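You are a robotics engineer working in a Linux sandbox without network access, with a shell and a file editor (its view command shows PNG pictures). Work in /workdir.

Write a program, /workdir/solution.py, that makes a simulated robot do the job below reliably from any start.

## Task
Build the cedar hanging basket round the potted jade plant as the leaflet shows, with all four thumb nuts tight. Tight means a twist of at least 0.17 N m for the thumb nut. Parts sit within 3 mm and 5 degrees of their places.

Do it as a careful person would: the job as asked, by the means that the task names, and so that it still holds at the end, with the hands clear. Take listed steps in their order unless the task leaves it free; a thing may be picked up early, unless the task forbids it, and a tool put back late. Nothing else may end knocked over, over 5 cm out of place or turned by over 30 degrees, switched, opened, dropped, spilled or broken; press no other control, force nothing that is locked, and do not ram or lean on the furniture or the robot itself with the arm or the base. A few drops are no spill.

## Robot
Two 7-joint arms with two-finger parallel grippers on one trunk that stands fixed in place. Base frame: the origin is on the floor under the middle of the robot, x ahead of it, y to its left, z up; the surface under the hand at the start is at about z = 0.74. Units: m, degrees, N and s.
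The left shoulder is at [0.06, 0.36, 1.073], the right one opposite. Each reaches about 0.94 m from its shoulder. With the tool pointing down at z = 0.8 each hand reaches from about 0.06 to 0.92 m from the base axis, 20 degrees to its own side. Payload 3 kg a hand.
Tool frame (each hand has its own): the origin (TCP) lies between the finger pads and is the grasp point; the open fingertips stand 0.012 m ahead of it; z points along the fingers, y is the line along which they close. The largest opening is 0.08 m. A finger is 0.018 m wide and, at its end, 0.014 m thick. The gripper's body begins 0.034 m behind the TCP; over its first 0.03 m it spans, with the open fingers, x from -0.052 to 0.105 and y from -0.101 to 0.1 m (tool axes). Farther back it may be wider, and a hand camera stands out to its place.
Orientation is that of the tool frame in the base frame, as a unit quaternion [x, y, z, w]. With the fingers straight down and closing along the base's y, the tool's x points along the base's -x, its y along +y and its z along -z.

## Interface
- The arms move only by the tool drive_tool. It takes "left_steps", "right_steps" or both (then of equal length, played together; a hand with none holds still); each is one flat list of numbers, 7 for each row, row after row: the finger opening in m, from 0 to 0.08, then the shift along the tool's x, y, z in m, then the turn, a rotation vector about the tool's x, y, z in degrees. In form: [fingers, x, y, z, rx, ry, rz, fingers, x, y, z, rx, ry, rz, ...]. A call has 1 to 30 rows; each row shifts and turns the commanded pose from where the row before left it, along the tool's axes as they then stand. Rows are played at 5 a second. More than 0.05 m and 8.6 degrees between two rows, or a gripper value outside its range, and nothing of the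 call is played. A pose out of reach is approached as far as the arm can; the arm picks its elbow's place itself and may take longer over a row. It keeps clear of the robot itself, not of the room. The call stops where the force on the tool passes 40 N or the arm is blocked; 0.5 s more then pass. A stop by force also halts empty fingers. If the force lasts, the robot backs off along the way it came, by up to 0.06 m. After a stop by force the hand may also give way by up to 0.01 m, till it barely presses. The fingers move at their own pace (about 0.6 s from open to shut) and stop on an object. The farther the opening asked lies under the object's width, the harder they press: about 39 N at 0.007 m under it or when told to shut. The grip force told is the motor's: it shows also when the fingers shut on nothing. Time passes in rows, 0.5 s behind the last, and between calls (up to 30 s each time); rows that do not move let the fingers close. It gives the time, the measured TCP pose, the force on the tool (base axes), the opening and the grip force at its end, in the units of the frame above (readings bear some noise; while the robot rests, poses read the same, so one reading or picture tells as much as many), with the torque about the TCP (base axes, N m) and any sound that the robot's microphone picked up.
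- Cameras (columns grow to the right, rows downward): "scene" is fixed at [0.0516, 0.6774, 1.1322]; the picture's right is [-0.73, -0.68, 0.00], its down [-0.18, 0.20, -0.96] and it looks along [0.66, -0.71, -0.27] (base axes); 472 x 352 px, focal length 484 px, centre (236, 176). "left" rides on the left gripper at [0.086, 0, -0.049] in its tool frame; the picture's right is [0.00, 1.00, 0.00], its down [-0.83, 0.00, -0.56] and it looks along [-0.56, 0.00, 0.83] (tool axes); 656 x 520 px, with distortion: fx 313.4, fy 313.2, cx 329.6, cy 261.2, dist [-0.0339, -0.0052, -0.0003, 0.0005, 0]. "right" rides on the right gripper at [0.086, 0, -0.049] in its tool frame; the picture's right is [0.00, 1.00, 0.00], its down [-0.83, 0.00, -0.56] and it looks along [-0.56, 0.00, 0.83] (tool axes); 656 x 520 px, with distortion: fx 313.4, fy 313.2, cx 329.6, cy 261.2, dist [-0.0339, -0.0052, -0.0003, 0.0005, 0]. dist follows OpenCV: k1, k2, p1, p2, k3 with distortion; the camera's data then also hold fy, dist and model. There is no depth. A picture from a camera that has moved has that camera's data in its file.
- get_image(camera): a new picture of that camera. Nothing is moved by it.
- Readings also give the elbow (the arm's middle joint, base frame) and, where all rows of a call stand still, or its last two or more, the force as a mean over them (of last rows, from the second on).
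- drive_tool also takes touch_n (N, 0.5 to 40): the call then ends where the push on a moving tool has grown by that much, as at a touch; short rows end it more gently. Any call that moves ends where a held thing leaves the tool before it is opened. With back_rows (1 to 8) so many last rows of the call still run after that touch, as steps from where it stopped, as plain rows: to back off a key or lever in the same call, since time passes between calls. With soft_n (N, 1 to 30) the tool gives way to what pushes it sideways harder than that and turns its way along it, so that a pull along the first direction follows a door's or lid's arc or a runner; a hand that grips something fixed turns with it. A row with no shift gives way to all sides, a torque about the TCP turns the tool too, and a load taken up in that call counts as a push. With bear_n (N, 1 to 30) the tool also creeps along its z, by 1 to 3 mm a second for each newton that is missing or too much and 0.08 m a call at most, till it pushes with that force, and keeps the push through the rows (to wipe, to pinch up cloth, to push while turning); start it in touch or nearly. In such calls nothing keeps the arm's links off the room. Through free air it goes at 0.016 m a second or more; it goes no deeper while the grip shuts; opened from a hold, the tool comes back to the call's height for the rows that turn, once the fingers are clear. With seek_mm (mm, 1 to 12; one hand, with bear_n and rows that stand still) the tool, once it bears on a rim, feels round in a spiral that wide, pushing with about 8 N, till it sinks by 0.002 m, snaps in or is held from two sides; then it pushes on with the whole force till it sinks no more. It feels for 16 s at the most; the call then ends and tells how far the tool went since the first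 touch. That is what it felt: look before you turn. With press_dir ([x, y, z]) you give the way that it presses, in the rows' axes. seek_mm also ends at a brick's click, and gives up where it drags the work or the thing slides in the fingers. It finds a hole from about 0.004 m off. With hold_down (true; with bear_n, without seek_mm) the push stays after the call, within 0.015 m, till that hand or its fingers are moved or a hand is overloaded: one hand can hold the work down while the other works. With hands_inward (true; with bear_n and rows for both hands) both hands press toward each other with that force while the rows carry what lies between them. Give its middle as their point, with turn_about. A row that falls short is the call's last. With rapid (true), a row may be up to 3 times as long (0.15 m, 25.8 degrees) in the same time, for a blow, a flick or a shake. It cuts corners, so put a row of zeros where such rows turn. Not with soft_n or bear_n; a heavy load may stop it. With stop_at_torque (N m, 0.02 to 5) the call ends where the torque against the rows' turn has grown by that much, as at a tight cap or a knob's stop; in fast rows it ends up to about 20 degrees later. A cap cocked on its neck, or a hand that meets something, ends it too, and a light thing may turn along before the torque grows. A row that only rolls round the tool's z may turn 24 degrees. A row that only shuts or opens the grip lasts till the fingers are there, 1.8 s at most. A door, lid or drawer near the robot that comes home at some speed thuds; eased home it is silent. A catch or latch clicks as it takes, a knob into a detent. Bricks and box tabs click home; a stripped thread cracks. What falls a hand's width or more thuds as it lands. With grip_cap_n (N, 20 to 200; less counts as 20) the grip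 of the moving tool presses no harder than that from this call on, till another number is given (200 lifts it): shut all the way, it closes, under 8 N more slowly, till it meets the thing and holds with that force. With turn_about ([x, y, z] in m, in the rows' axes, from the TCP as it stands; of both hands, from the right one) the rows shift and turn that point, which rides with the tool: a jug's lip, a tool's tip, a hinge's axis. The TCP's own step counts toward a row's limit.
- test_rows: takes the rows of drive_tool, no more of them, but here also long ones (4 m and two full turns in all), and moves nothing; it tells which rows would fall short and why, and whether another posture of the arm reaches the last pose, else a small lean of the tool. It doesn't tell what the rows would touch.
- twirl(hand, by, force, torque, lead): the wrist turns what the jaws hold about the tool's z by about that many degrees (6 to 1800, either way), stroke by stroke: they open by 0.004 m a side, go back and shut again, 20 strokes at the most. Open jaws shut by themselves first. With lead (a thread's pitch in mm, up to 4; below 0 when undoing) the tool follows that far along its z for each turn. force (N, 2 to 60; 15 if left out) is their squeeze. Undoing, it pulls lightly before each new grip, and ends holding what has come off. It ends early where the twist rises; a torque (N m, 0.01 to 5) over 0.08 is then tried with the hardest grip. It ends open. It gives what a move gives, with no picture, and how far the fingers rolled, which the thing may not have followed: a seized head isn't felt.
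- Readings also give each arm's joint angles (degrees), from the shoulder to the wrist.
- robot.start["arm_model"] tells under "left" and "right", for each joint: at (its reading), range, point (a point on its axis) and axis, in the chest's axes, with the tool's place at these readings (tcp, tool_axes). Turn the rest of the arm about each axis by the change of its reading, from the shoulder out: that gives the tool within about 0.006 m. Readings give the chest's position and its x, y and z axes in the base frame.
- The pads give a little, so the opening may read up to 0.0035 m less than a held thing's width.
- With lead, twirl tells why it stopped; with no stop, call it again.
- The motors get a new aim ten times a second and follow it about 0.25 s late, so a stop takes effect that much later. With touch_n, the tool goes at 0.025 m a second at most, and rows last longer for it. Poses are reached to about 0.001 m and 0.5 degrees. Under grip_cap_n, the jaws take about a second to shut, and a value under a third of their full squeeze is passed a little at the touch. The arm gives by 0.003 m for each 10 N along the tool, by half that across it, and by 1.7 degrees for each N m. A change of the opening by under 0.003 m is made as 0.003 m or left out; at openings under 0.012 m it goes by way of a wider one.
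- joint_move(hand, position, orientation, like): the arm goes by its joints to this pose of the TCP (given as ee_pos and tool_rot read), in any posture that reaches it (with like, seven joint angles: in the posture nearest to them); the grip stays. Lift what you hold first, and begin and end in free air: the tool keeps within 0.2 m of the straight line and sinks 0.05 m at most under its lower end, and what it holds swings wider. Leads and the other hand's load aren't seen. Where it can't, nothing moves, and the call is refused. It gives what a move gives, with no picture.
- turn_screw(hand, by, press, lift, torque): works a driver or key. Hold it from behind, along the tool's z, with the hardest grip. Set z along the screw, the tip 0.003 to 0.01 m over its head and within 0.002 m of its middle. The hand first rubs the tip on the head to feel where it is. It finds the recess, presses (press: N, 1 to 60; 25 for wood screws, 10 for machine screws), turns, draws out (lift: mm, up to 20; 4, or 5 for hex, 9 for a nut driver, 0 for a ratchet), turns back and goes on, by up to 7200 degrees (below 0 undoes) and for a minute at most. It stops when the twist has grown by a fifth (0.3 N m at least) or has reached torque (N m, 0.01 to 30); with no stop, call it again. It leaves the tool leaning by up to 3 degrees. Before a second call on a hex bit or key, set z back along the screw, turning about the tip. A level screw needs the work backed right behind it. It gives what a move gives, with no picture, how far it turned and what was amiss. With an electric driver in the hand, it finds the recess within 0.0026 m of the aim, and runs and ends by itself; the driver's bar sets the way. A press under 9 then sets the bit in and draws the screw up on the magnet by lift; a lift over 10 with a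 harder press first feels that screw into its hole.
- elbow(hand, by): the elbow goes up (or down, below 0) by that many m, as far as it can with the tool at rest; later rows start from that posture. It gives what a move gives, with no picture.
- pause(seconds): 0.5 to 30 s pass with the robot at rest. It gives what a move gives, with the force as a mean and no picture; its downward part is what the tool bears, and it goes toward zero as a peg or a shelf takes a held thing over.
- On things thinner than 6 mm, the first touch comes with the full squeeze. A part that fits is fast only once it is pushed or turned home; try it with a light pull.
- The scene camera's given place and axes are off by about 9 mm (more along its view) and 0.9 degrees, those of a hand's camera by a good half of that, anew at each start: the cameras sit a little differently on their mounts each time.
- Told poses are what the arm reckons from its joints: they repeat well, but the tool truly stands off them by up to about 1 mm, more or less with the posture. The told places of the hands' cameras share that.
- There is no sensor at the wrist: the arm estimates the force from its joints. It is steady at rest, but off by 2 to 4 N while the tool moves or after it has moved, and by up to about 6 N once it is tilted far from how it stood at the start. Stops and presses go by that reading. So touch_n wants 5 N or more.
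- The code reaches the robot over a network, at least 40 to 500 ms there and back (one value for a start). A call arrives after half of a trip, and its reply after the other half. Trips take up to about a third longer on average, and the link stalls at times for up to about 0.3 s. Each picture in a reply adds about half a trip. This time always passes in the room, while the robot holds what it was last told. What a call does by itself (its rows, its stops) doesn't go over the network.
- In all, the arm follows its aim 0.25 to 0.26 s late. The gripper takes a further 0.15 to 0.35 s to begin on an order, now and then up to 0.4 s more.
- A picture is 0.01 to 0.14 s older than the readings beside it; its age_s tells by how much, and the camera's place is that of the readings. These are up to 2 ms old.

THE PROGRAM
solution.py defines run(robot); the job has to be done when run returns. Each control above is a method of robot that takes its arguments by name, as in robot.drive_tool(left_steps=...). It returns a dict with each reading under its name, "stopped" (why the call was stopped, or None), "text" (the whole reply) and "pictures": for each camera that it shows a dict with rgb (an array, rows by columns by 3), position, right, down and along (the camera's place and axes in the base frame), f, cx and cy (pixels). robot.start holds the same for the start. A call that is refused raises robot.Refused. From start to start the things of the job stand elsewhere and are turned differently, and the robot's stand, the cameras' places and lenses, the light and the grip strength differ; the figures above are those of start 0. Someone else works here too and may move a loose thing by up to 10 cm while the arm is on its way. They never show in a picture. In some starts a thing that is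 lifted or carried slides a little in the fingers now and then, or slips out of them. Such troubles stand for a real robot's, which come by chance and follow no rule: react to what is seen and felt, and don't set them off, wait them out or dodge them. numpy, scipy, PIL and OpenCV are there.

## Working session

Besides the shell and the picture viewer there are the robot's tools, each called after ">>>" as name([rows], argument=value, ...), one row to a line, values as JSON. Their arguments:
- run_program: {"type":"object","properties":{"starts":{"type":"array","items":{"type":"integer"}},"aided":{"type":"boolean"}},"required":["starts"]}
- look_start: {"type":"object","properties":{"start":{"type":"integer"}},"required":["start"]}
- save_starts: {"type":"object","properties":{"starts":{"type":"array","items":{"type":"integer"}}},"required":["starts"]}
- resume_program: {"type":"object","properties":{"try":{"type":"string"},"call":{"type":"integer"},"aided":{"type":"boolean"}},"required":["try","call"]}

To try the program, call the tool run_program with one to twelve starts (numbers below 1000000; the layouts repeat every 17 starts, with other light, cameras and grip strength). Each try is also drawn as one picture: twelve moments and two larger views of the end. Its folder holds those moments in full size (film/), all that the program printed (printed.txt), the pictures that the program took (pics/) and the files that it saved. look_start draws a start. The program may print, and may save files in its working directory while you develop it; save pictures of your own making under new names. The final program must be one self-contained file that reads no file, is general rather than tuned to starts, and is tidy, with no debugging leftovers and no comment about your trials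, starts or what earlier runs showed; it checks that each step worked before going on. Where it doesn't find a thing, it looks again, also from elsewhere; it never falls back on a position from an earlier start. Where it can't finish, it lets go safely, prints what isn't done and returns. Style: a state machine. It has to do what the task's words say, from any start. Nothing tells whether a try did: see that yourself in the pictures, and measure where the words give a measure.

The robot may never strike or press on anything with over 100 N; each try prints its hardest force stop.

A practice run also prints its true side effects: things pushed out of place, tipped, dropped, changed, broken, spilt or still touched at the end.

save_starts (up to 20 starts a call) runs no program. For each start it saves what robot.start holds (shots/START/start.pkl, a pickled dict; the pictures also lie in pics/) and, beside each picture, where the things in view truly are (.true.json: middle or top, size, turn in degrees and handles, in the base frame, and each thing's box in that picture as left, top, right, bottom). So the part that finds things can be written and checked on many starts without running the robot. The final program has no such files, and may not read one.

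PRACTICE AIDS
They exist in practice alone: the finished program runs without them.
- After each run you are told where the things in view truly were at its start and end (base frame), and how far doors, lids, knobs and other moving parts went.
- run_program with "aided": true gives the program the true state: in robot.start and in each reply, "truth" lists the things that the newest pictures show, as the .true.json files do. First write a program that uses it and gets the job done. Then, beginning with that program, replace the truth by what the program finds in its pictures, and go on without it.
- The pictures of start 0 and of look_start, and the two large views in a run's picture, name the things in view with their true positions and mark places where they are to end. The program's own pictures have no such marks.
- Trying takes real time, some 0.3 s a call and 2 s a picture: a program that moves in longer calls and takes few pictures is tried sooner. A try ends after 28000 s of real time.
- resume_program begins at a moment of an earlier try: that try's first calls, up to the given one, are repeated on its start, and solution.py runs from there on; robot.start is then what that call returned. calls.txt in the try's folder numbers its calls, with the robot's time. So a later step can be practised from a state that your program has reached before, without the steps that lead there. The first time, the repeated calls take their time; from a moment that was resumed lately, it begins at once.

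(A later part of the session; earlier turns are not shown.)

```bash
cd /workdir && ls -la . src runs | head -120
```

```text
.:
total 176
drwxr-xr-x  9 agent agent  4096 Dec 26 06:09 .
drwxr-xr-x 22 root  root   4096 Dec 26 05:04 ..
drwxr-xr-x  2 agent agent  4096 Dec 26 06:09 __pycache__
-rw-r--r--  1 agent agent  2734 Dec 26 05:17 ba0.py
-rw-r--r--  1 agent agent   849 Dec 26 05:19 ba1.py
-rw-r--r--  1 agent agent  2941 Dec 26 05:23 ba2.py
-rw-r--r--  1 agent agent  3152 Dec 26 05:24 ba3.py
-rw-r--r--  1 agent agent   200 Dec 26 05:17 cal0.npy
-rw-r--r--  1 agent agent  2792 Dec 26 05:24 cals.pkl
-rw-r--r--  1 agent agent  2792 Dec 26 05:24 cals2.pkl
-rw-r--r--  1 agent agent  1561 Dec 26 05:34 col.py
-rw-r--r--  1 agent agent  2506 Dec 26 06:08 dev.py
-rw-r--r--  1 agent agent  1738 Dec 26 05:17 devcam.py
-rw-r--r--  1 agent agent  1845 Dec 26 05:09 lib0.py
-rw-r--r--  1 agent agent   692 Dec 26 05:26 m1.py
-rw-r--r--  1 agent agent  1663 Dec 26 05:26 m2.py
-rw-r--r--  1 agent agent   947 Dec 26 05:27 m3.py
-rwxr-xr-x  1 agent agent   164 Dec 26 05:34 mk.sh
-rw-r--r--  1 agent agent   722 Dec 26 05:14 mont.py
-rw-r--r--  1 agent agent   640 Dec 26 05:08 montage.py
drwxr-xr-x  2 agent agent  4096 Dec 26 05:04 pics
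drwxr-xr-x 32 agent agent  4096 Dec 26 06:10 runs
drwxr-xr-x 39 agent agent  4096 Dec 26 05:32 shots
-rw-r--r--  1 agent agent 44018 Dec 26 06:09 solution.py
drwxr-xr-x  2 agent agent  4096 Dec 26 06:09 src
drwxr-xr-x  3 agent agent  4096 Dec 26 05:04 start0
-rw-r--r--  1 agent agent   578 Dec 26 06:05 t_cal.py
-rw-r--r--  1 agent agent   849 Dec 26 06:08 t_dims.py
-rw-r--r--  1 agent agent  3161 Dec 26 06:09 t_dims2.py
-rw-r--r--  1 agent agent  1311 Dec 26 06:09 t_dims3.py
-rw-r--r--  1 agent agent  2724 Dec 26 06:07 t_find.py
drwxr-xr-x  2 agent agent  4096 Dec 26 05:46 v

runs:
total 128
drwxr-xr-x 32 agent agent 4096 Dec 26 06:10 .
drwxr-xr-x  9 agent agent 4096 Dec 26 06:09 ..
drwxr-xr-x  3 agent agent 4096 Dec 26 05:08 002_start1
drwxr-xr-x  4 agent agent 4096 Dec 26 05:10 003_start0
drwxr-xr-x  4 agent agent 4096 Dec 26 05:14 004_start0
drwxr-xr-x  4 agent agent 4096 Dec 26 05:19 005_start0
drwxr-xr-x  4 agent agent 4096 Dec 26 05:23 006_start0
drwxr-xr-x  4 agent agent 4096 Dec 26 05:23 006_start1
drwxr-xr-x  4 agent agent 4096 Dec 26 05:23 006_start17
drwxr-xr-x  4 agent agent 4096 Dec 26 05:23 006_start4
drwxr-xr-x  4 agent agent 4096 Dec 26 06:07 008_start0
drwxr-xr-x  4 agent agent 4096 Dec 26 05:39 009_start0
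drwxr-xr-x  4 agent agent 4096 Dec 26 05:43 010_start0
drwxr-xr-x  4 agent agent 4096 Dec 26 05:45 011_start0
drwxr-xr-x  4 agent agent 4096 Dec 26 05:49 012_start0
drwxr-xr-x  4 agent agent 4096 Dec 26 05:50 012_start1
drwxr-xr-x  4 agent agent 4096 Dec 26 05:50 012_start2
drwxr-xr-x  4 agent agent 4096 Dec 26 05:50 012_start3
drwxr-xr-x  4 agent agent 4096 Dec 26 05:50 012_start4
drwxr-xr-x  4 agent agent 4096 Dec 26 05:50 012_start5
drwxr-xr-x  4 agent agent 4096 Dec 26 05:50 012_start6
drwxr-xr-x  4 agent agent 4096 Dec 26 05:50 012_start7
drwxr-xr-x  4 agent agent 4096 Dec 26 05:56 013_start3
drwxr-xr-x  4 agent agent 4096 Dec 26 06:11 014_start35
drwxr-xr-x  4 agent agent 4096 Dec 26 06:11 014_start36
drwxr-xr-x  4 agent agent 4096 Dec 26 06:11 014_start37
drwxr-xr-x  4 agent agent 4096 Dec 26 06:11 014_start38
drwxr-xr-x  4 agent agent 4096 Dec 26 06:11 014_start39
drwxr-xr-x  4 agent agent 4096 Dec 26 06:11 014_start40
drwxr-xr-x  4 agent agent 4096 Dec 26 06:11 014_start41
drwxr-xr-x  4 agent agent 4096 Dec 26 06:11 014_start42
drwxr-xr-x  4 agent agent 4096 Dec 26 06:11 014_start49

src:
total 80
drwxr-xr-x 2 agent agent 4096 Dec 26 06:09 .
drwxr-xr-x 9 agent agent 4096 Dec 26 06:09 ..
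-rw-r--r-- 1 agent agent 2685 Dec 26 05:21 10_core.py
-rw-r--r-- 1 agent agent 9128 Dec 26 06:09 12_shapes.py
-rw-r--r-- 1 agent agent 5880 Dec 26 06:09 15_view.py
-rw-r--r-- 1 agent agent 5760 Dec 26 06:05 16_fit.py
-rw-r--r-- 1 agent agent 5327 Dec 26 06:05 17_calib.py
-rw-r--r-- 1 agent agent 7338 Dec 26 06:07 18_find.py
-rw-r--r-- 1 agent agent 5268 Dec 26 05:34 20_arm.py
-rw-r--r-- 1 agent agent 1661 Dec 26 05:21 x_arm0.py
-rw-r--r-- 1 agent agent 1057 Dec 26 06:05 x_exp.py
-rw-r--r-- 1 agent agent 1575 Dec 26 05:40 x_log.py
-rw-r--r-- 1 agent agent  451 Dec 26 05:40 x_util.py
```

```bash
cd /workdir && cat src/10_core.py src/12_shapes.py src/15_view.py
```

```text
import numpy as np
import cv2
from scipy import ndimage
from scipy.optimize import least_squares
from scipy.spatial.transform import Rotation

HANDS = ("left", "right")
UP = np.array([0.0, 0.0, 1.0])
DOWN = np.diag([-1.0, 1.0, -1.0])     # tool axes: fingers down, camera on the robot's side
OPEN = 0.08


# ---------------------------------------------------------------- poses

def spin(axis, degrees):
    """Rotation matrix about the x, y or z axis."""
    c, s = np.cos(np.radians(degrees)), np.sin(np.radians(degrees))
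    i, j = {"x": (1, 2), "y": (2, 0), "z": (0, 1)}[axis]
    R = np.eye(3)
    R[i, i], R[i, j], R[j, i], R[j, j] = c, -s, s, c
    return R


def rotation(vector):
    return cv2.Rodrigues(np.asarray(vector, float).reshape(3, 1))[0]


def rotvec(R):
    return Rotation.from_matrix(R).as_rotvec()


def wrap(degrees, period=360.0):
    return (degrees + period / 2) % period - period / 2


def bearing(v):
    return float(np.degrees(np.arctan2(v[1], v[0])))


def heading(degrees):
    return spin("z", degrees)[:, 0]


def unit(v):
    return v / np.maximum(np.linalg.norm(v, axis=-1, keepdims=True), 1e-12)


def at_height(p, z):
    return np.array([p[0], p[1], z])


def tool_axes(yaw, pitch=0.0, roll=0.0):
    """Fingers down, the camera on the side opposite to `yaw`; a positive pitch raises the camera."""
    return spin("z", yaw) @ spin("x", roll) @ spin("y", pitch) @ DOWN


class Pose:
    """A rigid frame: origin p and axes R."""

    def __init__(self, p, R=None):
        self.p = np.array(p, float)
        self.R = np.eye(3) if R is None else np.array(R, float)

    def __matmul__(self, other):
        return Pose(self.p + self.R @ other.p, self.R @ other.R)

    def __call__(self, points):
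        return np.asarray(points) @ self.R.T + self.p

    def inverse(self):
        return Pose(-self.R.T @ self.p, self.R.T)

    def shifted(self, shift):
        return Pose(self.p + shift, self.R)

    def raised(self, dz):
        return self.shifted(dz * UP)

    def nudged(self, twist):
        """Shifted and turned about its own origin, both along the outer axes."""
        return Pose(self.p + twist[:3], rotation(twist[3:]) @ self.R)

    def twist_to(self, other):
        return np.r_[other.p - self.p, rotvec(other.R @ self.R.T)]

    def gap(self, other):
        twist = self.twist_to(other)
        return np.linalg.norm(twist[:3]), np.degrees(np.linalg.norm(twist[3:]))

    @property
    def yaw(self):
        return bearing(self.R[:, 0])

    @property
    def tilt(self):
        return float(np.degrees(np.arccos(np.clip(self.R[2, 2], -1, 1))))


def flat_pose(x, y, z, yaw):
    return Pose([x, y, z], spin("z", yaw))


# ---------------------------------------------------------------- the things of the job

SLAT_SIDE = 0.02
ROD_OFFSET = 0.08                     # the rods stand at plus or minus this, both ways, from the floor's middle
ROD_TOP = 0.107
BOARD_TOP = 0.012
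RAIL_TOP = 0.032
STACK_TOP = RAIL_TOP + 3 * SLAT_SIDE
EYE_THICKNESS = 0.003
NUT_HEIGHT = 0.016
CORNERS = ROD_OFFSET * np.array([[1.0, 1, 0], [-1, 1, 0], [-1, -1, 0], [1, -1, 0]])

# For each material: the map in which it stands out, and by how much at least (grey levels; below 0 if darker).
CONTRASTS = {"wood": ("warm", 14), "brass": ("gold", 18), "pot": ("lush", 9), "steel": ("blue", 22),
             "iron": ("red", -10), "hole": ("red", -22)}


def box_surface(low, high, spacing=0.005):
    lines = [np.linspace(a, b, max(2, int(np.ceil((b - a) / spacing)) + 1)) for a, b in zip(low, high)]
    points = np.stack(np.meshgrid(*lines, indexing="ij"), -1).reshape(-1, 3)
    return points[((points == np.array(low)) | (points == np.array(high))).any(1)]


def circle(axis, count):
    """Unit vectors all round an axis."""
    first = unit(np.cross(axis, np.eye(3)[np.argmin(np.abs(axis))]))
    angles = np.linspace(0, 2 * np.pi, count, endpoint=False)[:, None]
    return np.cos(angles) * first + np.sin(angles) * np.cross(axis, first)


def middles(length, spacing):
    count = max(2, int(round(length / spacing)))
    return (np.arange(count)[:, None] + 0.5) / count


class Block:
    """A box along the axes of its thing."""

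    def __init__(self, material, middle, size):
        self.material, self.middle, self.half = material, np.array(middle, float), np.array(size, float) / 2
        points, along, faces = [], [], []
        for i, a, b in np.ndindex(3, 2, 2):
            normals = np.eye(3)[[(i + 1) % 3, (i + 2) % 3]] * [[2 * a - 1], [2 * b - 1]]
            steps = (2 * middles(2 * self.half[i], 0.007) - 1) * np.eye(3)[i]
            points.append(self.middle + (normals.sum(0) + steps) * self.half)
            along += [np.eye(3)[i]] * len(steps)
            faces += [normals] * len(steps)
        self.points, self.along, self.faces = np.vstack(points), np.array(along), np.array(faces)

    def surface(self):
        return box_surface(self.middle - self.half, self.middle + self.half, 0.007)

    def outline(self, eye):
        """Points on the outline as seen from `eye`, the way it runs there, and the way outward."""
        facing = np.einsum("nfi,ni->nf", self.faces, eye - self.points) > 0
        edge = facing[:, 0] != facing[:, 1]
        return self.points[edge], self.along[edge], self.faces[edge].sum(1)

    def depth(self, eye, rays):
        ends = (self.middle - eye + self.half * [[[-1]], [[1]]]) / rays
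        enter, leave = ends.min(0).max(1), ends.max(0).min(1)
        return np.where((enter < leave) & (enter > 0), enter, np.inf)


class Bar:
    """A cylinder or cone from a to b."""

    def __init__(self, material, a, b, radius, end_radius=None):
        self.material, self.a, self.b, self.radius = material, np.array(a, float), np.array(b, float), radius
        self.length = np.linalg.norm(self.b - self.a)
        self.axis = (self.b - self.a) / self.length
        self.flare = 0.0 if end_radius is None else (end_radius - radius) / self.length
        self.round = circle(self.axis, int(np.clip(radius / 0.0005, 8, 48)))

    def skin(self, along, outward):
        return self.a + along * self.axis + (self.radius + self.flare * along) * outward

    def surface(self):
        along = np.linspace(0, self.length, int(self.length / 0.007) + 2)
        lids = [self.a + end * self.axis + share * (self.radius + self.flare * end) * self.round[::3]
                for end in (0, self.length) for share in np.arange(0, self.radius - 0.004, 0.008) / self.radius]
        return np.vstack([self.skin(s, self.round) for s in along] + lids)

    def outline(self, eye):
        height = (eye - self.a) @ self.axis
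        across = eye - self.a - height * self.axis
        limit = self.radius + self.flare * height
        parts = [(np.empty((0, 3)),) * 3]
        if abs(limit) < np.linalg.norm(across):
            cosine = limit / np.linalg.norm(across)
            along = middles(self.length, min(0.007, self.length / 5)) * self.length
            for sine in np.sqrt(1 - cosine ** 2) * np.array([-1, 1]):
                outward = cosine * unit(across) + sine * np.cross(self.axis, unit(across)) + 0 * along
                parts.append((self.skin(along, outward), self.axis + self.flare * outward, outward))
        if self.radius > 0.0025:
            for end, way in ((0.0, -1), (self.length, 1)):
                outward = self.round[(self.round @ across > limit) != (way * (height - end) > 0)]
                parts.append((self.skin(end, outward), np.cross(self.axis, outward), outward + way * self.axis))
        return [np.vstack(column) for column in zip(*parts)]

    def depth(self, eye, rays):
        offset = eye - self.a
        start, rate = offset @ self.axis, rays @ self.axis + 1e-12
        near, far = np.sort((np.array([[0], [self.length]]) - start) / rate, 0)
        radius = self.radius + self.flare * start
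        a = 1 - rate ** 2 * (1 + self.flare ** 2)
        b = rays @ offset - rate * (start + self.flare * radius)
        c = offset @ offset - start ** 2 - radius ** 2
        best = np.full(len(rays), np.inf)
        for t in (far, np.clip(-b / np.maximum(a, 1e-9), near, far), near):
            best = np.where((a * t * t + 2 * b * t + c < 0) & (t > 0), t, best)
        return best


class Hole:
    """The mouth of a bore in a flat face."""
    material = "hole"

    def __init__(self, middle, normal, radius):
        self.middle, self.normal, self.radius = np.array(middle, float), np.array(normal, float), radius
        self.round = circle(self.normal, 16)

    def outline(self, eye):
        outward = self.round if unit(eye - self.middle) @ self.normal > 0.2 else self.round[:0]
        return self.middle + self.radius * outward, np.cross(self.normal, outward), outward


def hoop(material, middle, axis, radius, thickness, count):
    points = np.array(middle) + radius * circle(np.array(axis, float), count)
    return [Bar(material, a, b, thickness / 2) for a, b in zip(points, np.roll(points, 1, 0))]


class Shape:
    """The form of a kind of thing, in its own frame."""

    def __init__(self, name, solids, holes=()):
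        self.name, self.solids = name, solids
        self.marks = [part for part in solids if part.material in CONTRASTS] + list(holes)
        self.cloud = np.vstack([part.surface() for part in solids])
        self.low, self.high = self.cloud.min(0), self.cloud.max(0)
        self.middle = (self.low + self.high) / 2
        self.radius = np.linalg.norm(self.cloud - self.middle, axis=1).max()


def floor_shape():
    solids = [Block("wood", (0, y, BOARD_TOP / 2), (0.199, 0.024, BOARD_TOP)) for y in np.linspace(-0.08, 0.08, 6)]
    solids += [Block("wood", (x, 0, RAIL_TOP - SLAT_SIDE / 2), (SLAT_SIDE, 0.2, SLAT_SIDE)) for x in (-0.08, 0.08)]
    solids += hoop("ring", (0, 0, BOARD_TOP + 0.004), UP, 0.045, 0.008, 10)
    for corner in CORNERS:
        solids += [Bar("shank", corner + RAIL_TOP * UP, corner + 0.093 * UP, 0.003),
                   Bar("steel", corner + 0.093 * UP, corner + 0.102 * UP, 0.0031),
                   Bar("steel", corner + 0.102 * UP, corner + ROD_TOP * UP, 0.0031, 0.0022)]
    return Shape("floor", solids)


def hanger_shape():
    solids = [Bar("wood", 0.172 * UP, 0.208 * UP, 0.013)] + hoop("loop", 0.2245 * UP, (0, 1, 0), 0.0165, 0.004, 10)
    for corner in CORNERS:
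        bends = [r * unit(corner) + z * UP for r, z in ((0.102, 0.003), (0.075, 0.003), (0.066, 0.05), (0.007, 0.172))]
        solids += [Bar("iron", corner, corner + EYE_THICKNESS * UP, 0.0105), Bar("tab", bends[0], bends[1], 0.003)]
        solids += [Bar("iron", a, b, 0.0018) for a, b in zip(bends[1:], bends[2:])]
    return Shape("hanger", solids)


FLOOR = floor_shape()
HANGER = hanger_shape()
SLAT = Shape("slat", [Block("wood", (0, 0, 0), (0.2, SLAT_SIDE, SLAT_SIDE))],
             [Hole((x, 0, z * SLAT_SIDE / 2), z * UP, 0.00375) for x in (-ROD_OFFSET, ROD_OFFSET) for z in (-1, 1)])
NUT = Shape("nut", [Bar("brass", -0.004 * UP, 0.0065 * UP, 0.0123), Bar("brass", 0.0065 * UP, 0.008 * UP, 0.0123, 0.011),
                    Bar("brass", -0.008 * UP, -0.004 * UP, 0.007)],
            [Hole(z * NUT_HEIGHT / 2 * UP, z * UP, 0.0031) for z in (-1, 1)])
PLANT = Shape("plant", [Bar("pot", 0 * UP, 0.077 * UP, 0.035, 0.047), Bar("pot", 0.077 * UP, 0.085 * UP, 0.05),
                        Bar("trunk", 0.085 * UP, 0.14 * UP, 0.008)]
              + [Block("leaves", (0, y, 0.125), (0.036, 0.032, 0.062)) for y in (-0.028, 0.028)])


class Thing:
    """A part of the kit: where it is, and its seat in the floor's frame once it is built in."""

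    def __init__(self, shape, pose):
        self.shape, self.pose, self.seat = shape, pose, None

    @property
    def middle(self):
        return self.pose(self.shape.middle)

    @property
    def cloud(self):
        return self.pose(self.shape.cloud)


# ---------------------------------------------------------------- cameras

BLENDS = {"red": (1, 0, 0), "blue": (0, 0, 1), "warm": (1, 0, -1), "gold": (0, 1, -1), "lush": (-1.3, 1, 0)}


def camera_axes(picture):
    return Rotation.from_matrix(np.stack([picture["right"], picture["down"], picture["along"]], 1)).as_matrix()


class Lens:
    """What stays the same for a hand's camera: its mount in the tool frame and its colour cast."""

    def __init__(self, picture, tool):
        self.mount = tool.inverse() @ Pose(picture["position"], camera_axes(picture))
        self.told_axes = self.mount.R
        self.balance = np.ones(3, np.float32)

    def balance_on(self, views):
        """Takes the commonest colour, that of the table, for grey."""
        pixels = np.vstack([view.rgb[20:340:6, 20:-20:6].reshape(-1, 3) for view in views]) + 4.0
        tints = np.log(pixels / pixels[:, 1:2])
        tint = np.median(tints, 0)
        for _ in range(4):
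            tint = np.median(tints[np.abs(tints - tint).max(1) < 0.06], 0)
        self.balance = np.exp(-tint).astype(np.float32)


class View:
    """A picture of a hand's camera, with projection and maps of the materials in it."""

    def __init__(self, picture, tool, opening, lens):
        self.rgb = np.asarray(picture["rgb"])
        self.lens, self.opening, self.told = lens, opening, tool
        self.axes = camera_axes(picture)
        self.focal = np.array([picture["f"], picture.get("fy", picture["f"])], float)
        self.centre = np.array([picture["cx"], picture["cy"]], float) - 0.5
        self.dist = np.array(picture.get("dist", np.zeros(5)), float)
        self.size = np.array(self.rgb.shape[1::-1])
        self.maps = {}

    @property
    def tool(self):
        return Pose(self.told.p, self.axes @ self.lens.told_axes.T)

    @property
    def camera(self):
        return self.tool @ self.lens.mount

    def distort(self, x, y):
        k1, k2, p1, p2, k3 = self.dist
        r = x * x + y * y
        gain = 1 + r * (k1 + r * (k2 + r * k3))
        return x * gain + 2 * p1 * x * y + p2 * (r + 2 * x * x), y * gain + p1 * (r + 2 * y * y) + 2 * p2 * x * y

    def project(self, points):
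        camera = self.camera
        q = (np.asarray(points) - camera.p) @ camera.R
        depth = np.maximum(q[..., 2], 1e-4)
        x, y = self.distort(np.clip(q[..., 0] / depth, -1.4, 1.4), np.clip(q[..., 1] / depth, -1.4, 1.4))
        return np.stack([x, y], -1) * self.focal + self.centre

    def rays(self, pixels):
        wanted = (np.asarray(pixels, float) - self.centre) / self.focal
        flat = wanted.copy()
        for _ in range(6):
            flat += wanted - np.stack(self.distort(flat[..., 0], flat[..., 1]), -1)
        return np.concatenate([flat, np.ones_like(flat[..., :1])], -1) @ self.camera.R.T

    def on_plane(self, pixels, z):
        rays, eye = self.rays(pixels), self.camera.p
        return eye + rays * (z - eye[2]) / np.minimum(rays[..., 2:], -1e-6)

    def sample(self, name, pixels):
        """A map's values at pixel places (an array of rows by columns by 2); zero outside the picture."""
        pixels = np.asarray(pixels, np.float32)
        if not pixels.size:
            return pixels[..., 0]
        return cv2.remap(self.map(name), pixels[..., 0], pixels[..., 1], cv2.INTER_LINEAR)

    def at(self, name, points):
        return self.sample(name, self.project(points)[None])[0]

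    def map(self, name):
        if name not in self.maps:
            self.maps[name] = np.ascontiguousarray(self.compute(name), np.float32)
        return self.maps[name]

    def compute(self, name):
        if name == "open":
            return self.unhidden()
        colour = self.rgb * self.lens.balance
        if name in BLENDS:
            return colour @ np.float32(BLENDS[name])
        red, green, blue = np.moveaxis(cv2.GaussianBlur(colour, (0, 0), 0.8) + 4, -1, 0)
        ruddy, yellow = np.log(red / green), np.log(green / blue)
        if name == "wood":
            return (ruddy > 0.13) & (yellow > 0.03) & (yellow < 0.22 + 0.9 * ruddy) & (red > 30)
        if name == "brass":
            return (yellow > 0.3 + 0.9 * np.maximum(ruddy, 0)) & (ruddy > -0.12) & (red > 40)
        if name == "green":
            return (ruddy < -0.16) & (yellow > 0.08)
        grey = (np.abs(ruddy) < 0.09) & (np.abs(yellow - 0.01) < 0.11)
        level = np.median(green[grey & (self.map("open") > 0)]) if grey.mean() > 0.02 else 120.0
        if name == "table":
            return grey & (green > 0.5 * level) & (green < 1.45 * level)
        if name == "white":
            return (np.abs(ruddy) < 0.14) & (np.abs(yellow) < 0.25) & (green > min(1.5 * level, 225))
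        if name == "wire":
            return np.clip(cv2.medianBlur(np.clip(red, 0, 255).astype(np.uint8), 21) / red - 1, 0, 0.6) * (ruddy < 0.15)
        raise ValueError(name)

    def unhidden(self):
        """One where the hand's own fingers and body are not in the way."""
        mask = np.zeros(self.rgb.shape[:2], np.uint8)
        mask[3:-3, 3:-3] = 1
        for low, high in finger_boxes(self.opening) + [((-0.02, -0.1, -0.045), (0.02, 0.1, -0.032))]:
            corners = self.tool(box_surface(np.array(low) - 0.001, np.array(high) + 0.001, 0.01))
            cv2.fillConvexPoly(mask, cv2.convexHull(self.project(corners).astype(np.int32)), 0)
        return mask


def finger_boxes(opening):
    """Boxes (low and high corner, tool frame) round both fingers."""
    boxes = []
    for inner, outer, top, bottom, half in ((0.0, 0.0145, -0.006, 0.012, 0.009), (0.0, 0.02, -0.014, -0.006, 0.0095),
                                            (0.009, 0.027, -0.034, -0.014, 0.0105)):
        inner, outer = inner + opening / 2, outer + opening / 2
        boxes += [((-half, inner, top), (half, outer, bottom)), ((-half, -outer, top), (half, -inner, bottom))]
    return boxes
```

```bash
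cd /workdir && cat src/16_fit.py src/17_calib.py
```

```text
# ---------------------------------------------------------------- fitting shapes to pictures

ON_TABLE = (0.01, 0.01, 0, 0, 0, 6.0)         # how far a pose may give: m along and degrees about the base's axes
ANYHOW = (0.01, 0.01, 0.01, 8.0, 8.0, 8.0)


def first_hits(eye, rays, things):
    """For each ray (of unit length) the depth and the material of the first thing that it meets."""
    depth, material = np.full(len(rays), np.inf), np.full(len(rays), "", "U8")
    for thing in things:
        offset = thing.middle - eye
        near = np.flatnonzero(offset @ offset - (rays @ offset) ** 2 < thing.shape.radius ** 2)
        if len(near):
            own_eye, own_rays = thing.pose.inverse()(eye), rays[near] @ thing.pose.R + 1e-12
            for part in thing.shape.solids:
                hit = part.depth(own_eye, own_rays)
                closer = hit < depth[near]
                depth[near[closer]], material[near[closer]] = hit[closer], part.material
    return depth, material


class Edges:
    """The outline of a thing where a view can show it, and how far off it the picture's own edges lie."""

    def __init__(self, thing, view, scene, reach, materials=None):
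        eye, pose = view.camera.p, thing.pose
        parts = [part for part in thing.shape.marks if materials is None or part.material in materials]
        outlines = [part.outline(pose.inverse()(eye)) for part in parts]
        points, along, outward = (np.vstack(column) @ pose.R.T for column in zip(*outlines))
        points = points + pose.p
        material = np.repeat([part.material for part in parts], [len(outline[0]) for outline in outlines])
        pixels = view.project(points)
        slopes = (view.project(points + 1e-4 * np.eye(3)[:, None]) - pixels) / 1e-4
        normals = unit(np.einsum("ni,inj->nj", along, slopes))[:, ::-1] * [1, -1]
        normals *= np.where(np.einsum("ni,inj,nj->n", outward, slopes, normals) < 0, -1, 1)[:, None]
        distance = np.linalg.norm(points - eye, axis=1)
        keep = np.flatnonzero(view.sample("open", pixels[None])[0] > 0.99)
        beside = pixels[keep] + np.where(material[keep] == "hole", 0, 2.0)[:, None] * normals[keep]
        depth, behind = first_hits(eye, unit(view.rays(beside)), [thing] + [t for t in scene if t is not thing])
        keep = keep[(depth > distance[keep] - 0.002) & (behind != material[keep])]
        self.material, self.pixels, self.normals = material[keep], pixels[keep], normals[keep]
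        self.scale = view.focal[0] / distance[keep]
        slope = np.einsum("inj,nj->ni", slopes[:, keep], self.normals)
        self.jacobian = np.hstack([slope, np.cross(points[keep] - pose.p, slope)])
        self.shift = np.full(len(keep), np.nan)
        for name in np.unique(self.material):
            rows = self.material == name
            line = np.clip(reach * self.scale[rows], 2.0, 30.0)
            self.shift[rows] = strongest_step(view, *CONTRASTS[name], self.pixels[rows], self.normals[rows], line)


def strongest_step(view, name, least, pixels, normals, spans):
    """How far along each normal (pixels) a map steps down by at least `least`; NaN where it doesn't."""
    steps = np.arange(-np.ceil(spans.max()) - 2, np.ceil(spans.max()) + 2.1, 0.5)
    line = pixels[:, None] + steps[:, None] * normals[:, None]
    drop = ndimage.correlate1d(view.sample(name, line) / least, [0.25, 0.4, 0.35, 0, -0.35, -0.4, -0.25], 1)
    shown = ndimage.minimum_filter1d(view.sample("open", line), 7, 1) > 0.99
    peak = shown & (drop > 1) & (drop >= ndimage.maximum_filter1d(drop, 3, 1)) & (np.abs(steps) <= spans[:, None])
    worth = np.where(peak, drop * np.exp(-(steps / spans[:, None]) ** 2), 0)
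    best = np.clip(worth.argmax(1), 1, len(steps) - 2)
    before, top, after = (drop[np.arange(len(best)), best + k] for k in (-1, 0, 1))
    fine = 0.25 * (before - after) / np.minimum(before - 2 * top + after, -1e-6)
    return np.where(peak.any(1), steps[best] + fine, np.nan)


def fit(thing, views, scene=(), give=ON_TABLE, reaches=(0.006, 0.003, 0.0015), materials=None):
    """Moves a thing's pose till its outline lies on the edges in the views.

    Returns the share of the visible outline that found an edge, and the number of visible outline points.
    """
    give = np.r_[give[:3], np.radians(give[3:])]
    start, share, count = thing.pose, 0.0, 0
    for reach in reaches:
        edges = [Edges(thing, view, scene, reach, materials) for view in views]
        shift, scale = (np.concatenate([getattr(e, name) for e in edges] + [[]]) for name in ("shift", "scale"))
        found, count = np.isfinite(shift), len(shift)
        if found.sum() < 6:
            return 0.0, count
        jacobian = np.vstack([e.jacobian for e in edges])[found] * give
        shift, scale = shift[found], scale[found]
        moved = start.twist_to(thing.pose) / np.maximum(give, 1e-9) * (give > 0)
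        step = np.zeros(6)
        for slack in np.geomspace(0.6, 0.15, 6):
            weight = 1 / (1 + ((jacobian @ step - shift) / np.maximum(0.6, slack * reach * scale)) ** 2)
            step = np.linalg.solve(jacobian.T * weight @ jacobian + np.eye(6), jacobian.T * weight @ shift - moved)
        thing.pose = thing.pose.nudged(step * give)
        share = np.sum(np.abs(jacobian @ step - shift) < np.maximum(1.2, 0.001 * scale)) / count
    return share, count


def best_views(thing, views, count=6):
    """The views that show most of a thing, and largest."""
    def worth(view):
        points = thing.pose(thing.shape.cloud[::max(1, len(thing.shape.cloud) // 60)])
        return view.at("open", points).mean() ** 2 / np.linalg.norm(view.camera.p - thing.middle)
    return [view for view in sorted(views, key=worth, reverse=True)[:count] if worth(view) > 0.1]


# ---------------------------------------------------------------- calibrating a hand's camera on the holes in the parts

def measure_holes(view, guesses):
    """Middles of the level, round holes near these points, and whether there is one."""
    middles_, spokes = np.array(guesses, float).reshape(-1, 3), circle(UP, 24)
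    radii = np.arange(0.0012, 0.0063, 0.0002)
    terms = np.c_[spokes[:, :2], np.ones(len(spokes))]
    for _ in range(4):
        pixels = view.project(middles_[:, None, None] + spokes[:, None] * radii[:, None]).reshape(-1, len(radii), 2)
        profile = view.sample("red", pixels).reshape(-1, len(spokes), len(radii))
        rise = np.maximum(np.diff(profile), 0) ** 3 + 1e-6
        rim = (rise * (radii[1:] - 0.0001)).sum(-1) / rise.sum(-1)
        solution = rim @ np.linalg.pinv(terms).T
        middles_[:, :2] += solution[:, :2]
    inner, outer = profile[..., 0], profile[..., -6]
    shown = view.sample("open", pixels[:, -1].reshape(-1, len(spokes), 2)).min(1) > 0.99
    ringed = np.maximum(*(view.sample(name, pixels[:, -6].reshape(-1, len(spokes), 2)) for name in ("wood", "brass")))
    good = (shown & (ringed.mean(1) > 0.7) & (outer > 1.25 * inner + 8).all(1) & (np.abs(solution[:, 2] - 0.0035) < 0.001)
            & ((rim - solution @ terms.T).std(1) < 0.0003))
    return middles_, good


def holes_in(view, z):
    """Pixels of all the holes that a view shows at about the height z."""
    red = view.map("red")
    around = cv2.GaussianBlur(red, (0, 0), 4.5)
    dark = (around - cv2.GaussianBlur(red, (0, 0), 1.6)) / (around + 10)
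    coloured = cv2.blur(np.maximum(view.map("wood"), view.map("brass")), (13, 13)) > 0.4
    rows, columns = np.nonzero((dark > 0.12) & (dark >= cv2.dilate(dark, np.ones((7, 7)))) & coloured)
    points = view.on_plane(np.c_[columns, rows], z)
    points = points[np.linalg.norm(points - view.camera.p, axis=1) < 0.55]
    points, good = measure_holes(view, points)
    return view.project(points[good])


def meet(eyes, rays, labels):
    """For each label, the point nearest to its rays."""
    across = np.eye(3) - rays[:, :, None] * rays[:, None]
    normal, target = np.zeros((labels.max() + 1, 3, 3)), np.zeros((labels.max() + 1, 3, 1))
    np.add.at(normal, labels, across)
    np.add.at(target, labels, across @ eyes[..., None])
    return np.linalg.solve(normal + 1e-9 * np.eye(3), target)[..., 0]


def sight_lines(views, pixels):
    eyes = np.vstack([np.tile(view.camera.p, (len(own), 1)) for view, own in zip(views, pixels)])
    return eyes, unit(np.vstack([view.rays(own) for view, own in zip(views, pixels)]))


def rough_mount(lens, views, z):
    """Shifts the mount so that the holes of all views fall together. Returns their places, or None."""
    pixels = [holes_in(view, z) for view in views]
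    owner = np.repeat(np.arange(len(views)), [len(own) for own in pixels])
    eyes, rays = sight_lines(views, pixels)
    points = eyes + rays * (z - eyes[:, 2:]) / rays[:, 2:]
    axes = np.array([view.tool.R for view in views])[owner]
    slopes = axes - (rays / rays[:, 2:])[:, :, None] * axes[:, 2:]
    a, b = np.nonzero((owner[:, None] < owner) & (np.linalg.norm(points[:, None] - points, axis=2) < 0.08))
    shifts = np.stack(np.meshgrid(*[np.arange(-0.03, 0.031, 0.003)] * 3), -1).reshape(-1, 3)
    votes = [np.exp(-((points[a] - points[b] + (slopes[a] - slopes[b]) @ shift) ** 2).sum(1) / 0.005 ** 2).sum()
             for shift in shifts]
    shift = shifts[np.argmax(votes)]
    points = points + slopes @ shift
    places = []
    while len(points):
        near = np.linalg.norm(points[:, None] - points, axis=2) < 0.008
        group = near[near.sum(1).argmax()]
        if group.sum() >= 3:
            places.append(points[group].mean(0))
        points = points[~group]
    if len(places) < 5:
        return None
    lens.mount = lens.mount.shifted(shift)
    return np.array(places)


def calibrate(lens, views, level):
    """Finds the camera's true mount. Returns the height of the table, or None if the views don't suffice."""
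    lens.balance_on(views)
    for view in views:
        view.maps.clear()
    told = lens.mount
    places = rough_mount(lens, views, level + SLAT_SIDE - 0.001)
    if places is None:
        return None
    for _ in range(3):
        measured = [measure_holes(view, places) for view in views]
        seen = np.array([good for _, good in measured])
        seen &= seen.sum(0) >= 3
        if seen.any(0).sum() < 5:
            lens.mount = told
            return None
        pixels = [view.project(points[good]) for view, (points, _), good in zip(views, measured, seen)]
        labels, start = np.nonzero(seen)[1], lens.mount

        def misses(twist):
            lens.mount = start.nudged(twist)
            eyes, rays = sight_lines(views, pixels)
            return (np.cross(unit(meet(eyes, rays, labels)[labels] - eyes), rays) * views[0].focal[0]).ravel()

        miss = misses(least_squares(misses, np.zeros(6), x_scale=0.001, loss="cauchy", f_scale=0.2).x)
        places = meet(*sight_lines(views, pixels), labels)[np.unique(labels)]
    if np.percentile(np.abs(miss), 80) > 0.5:
        lens.mount = told
        return None
    heights = np.sort(places[:, 2])
    return float(np.median(heights[heights > np.percentile(heights, 75) - 0.002])) - SLAT_SIDE
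```

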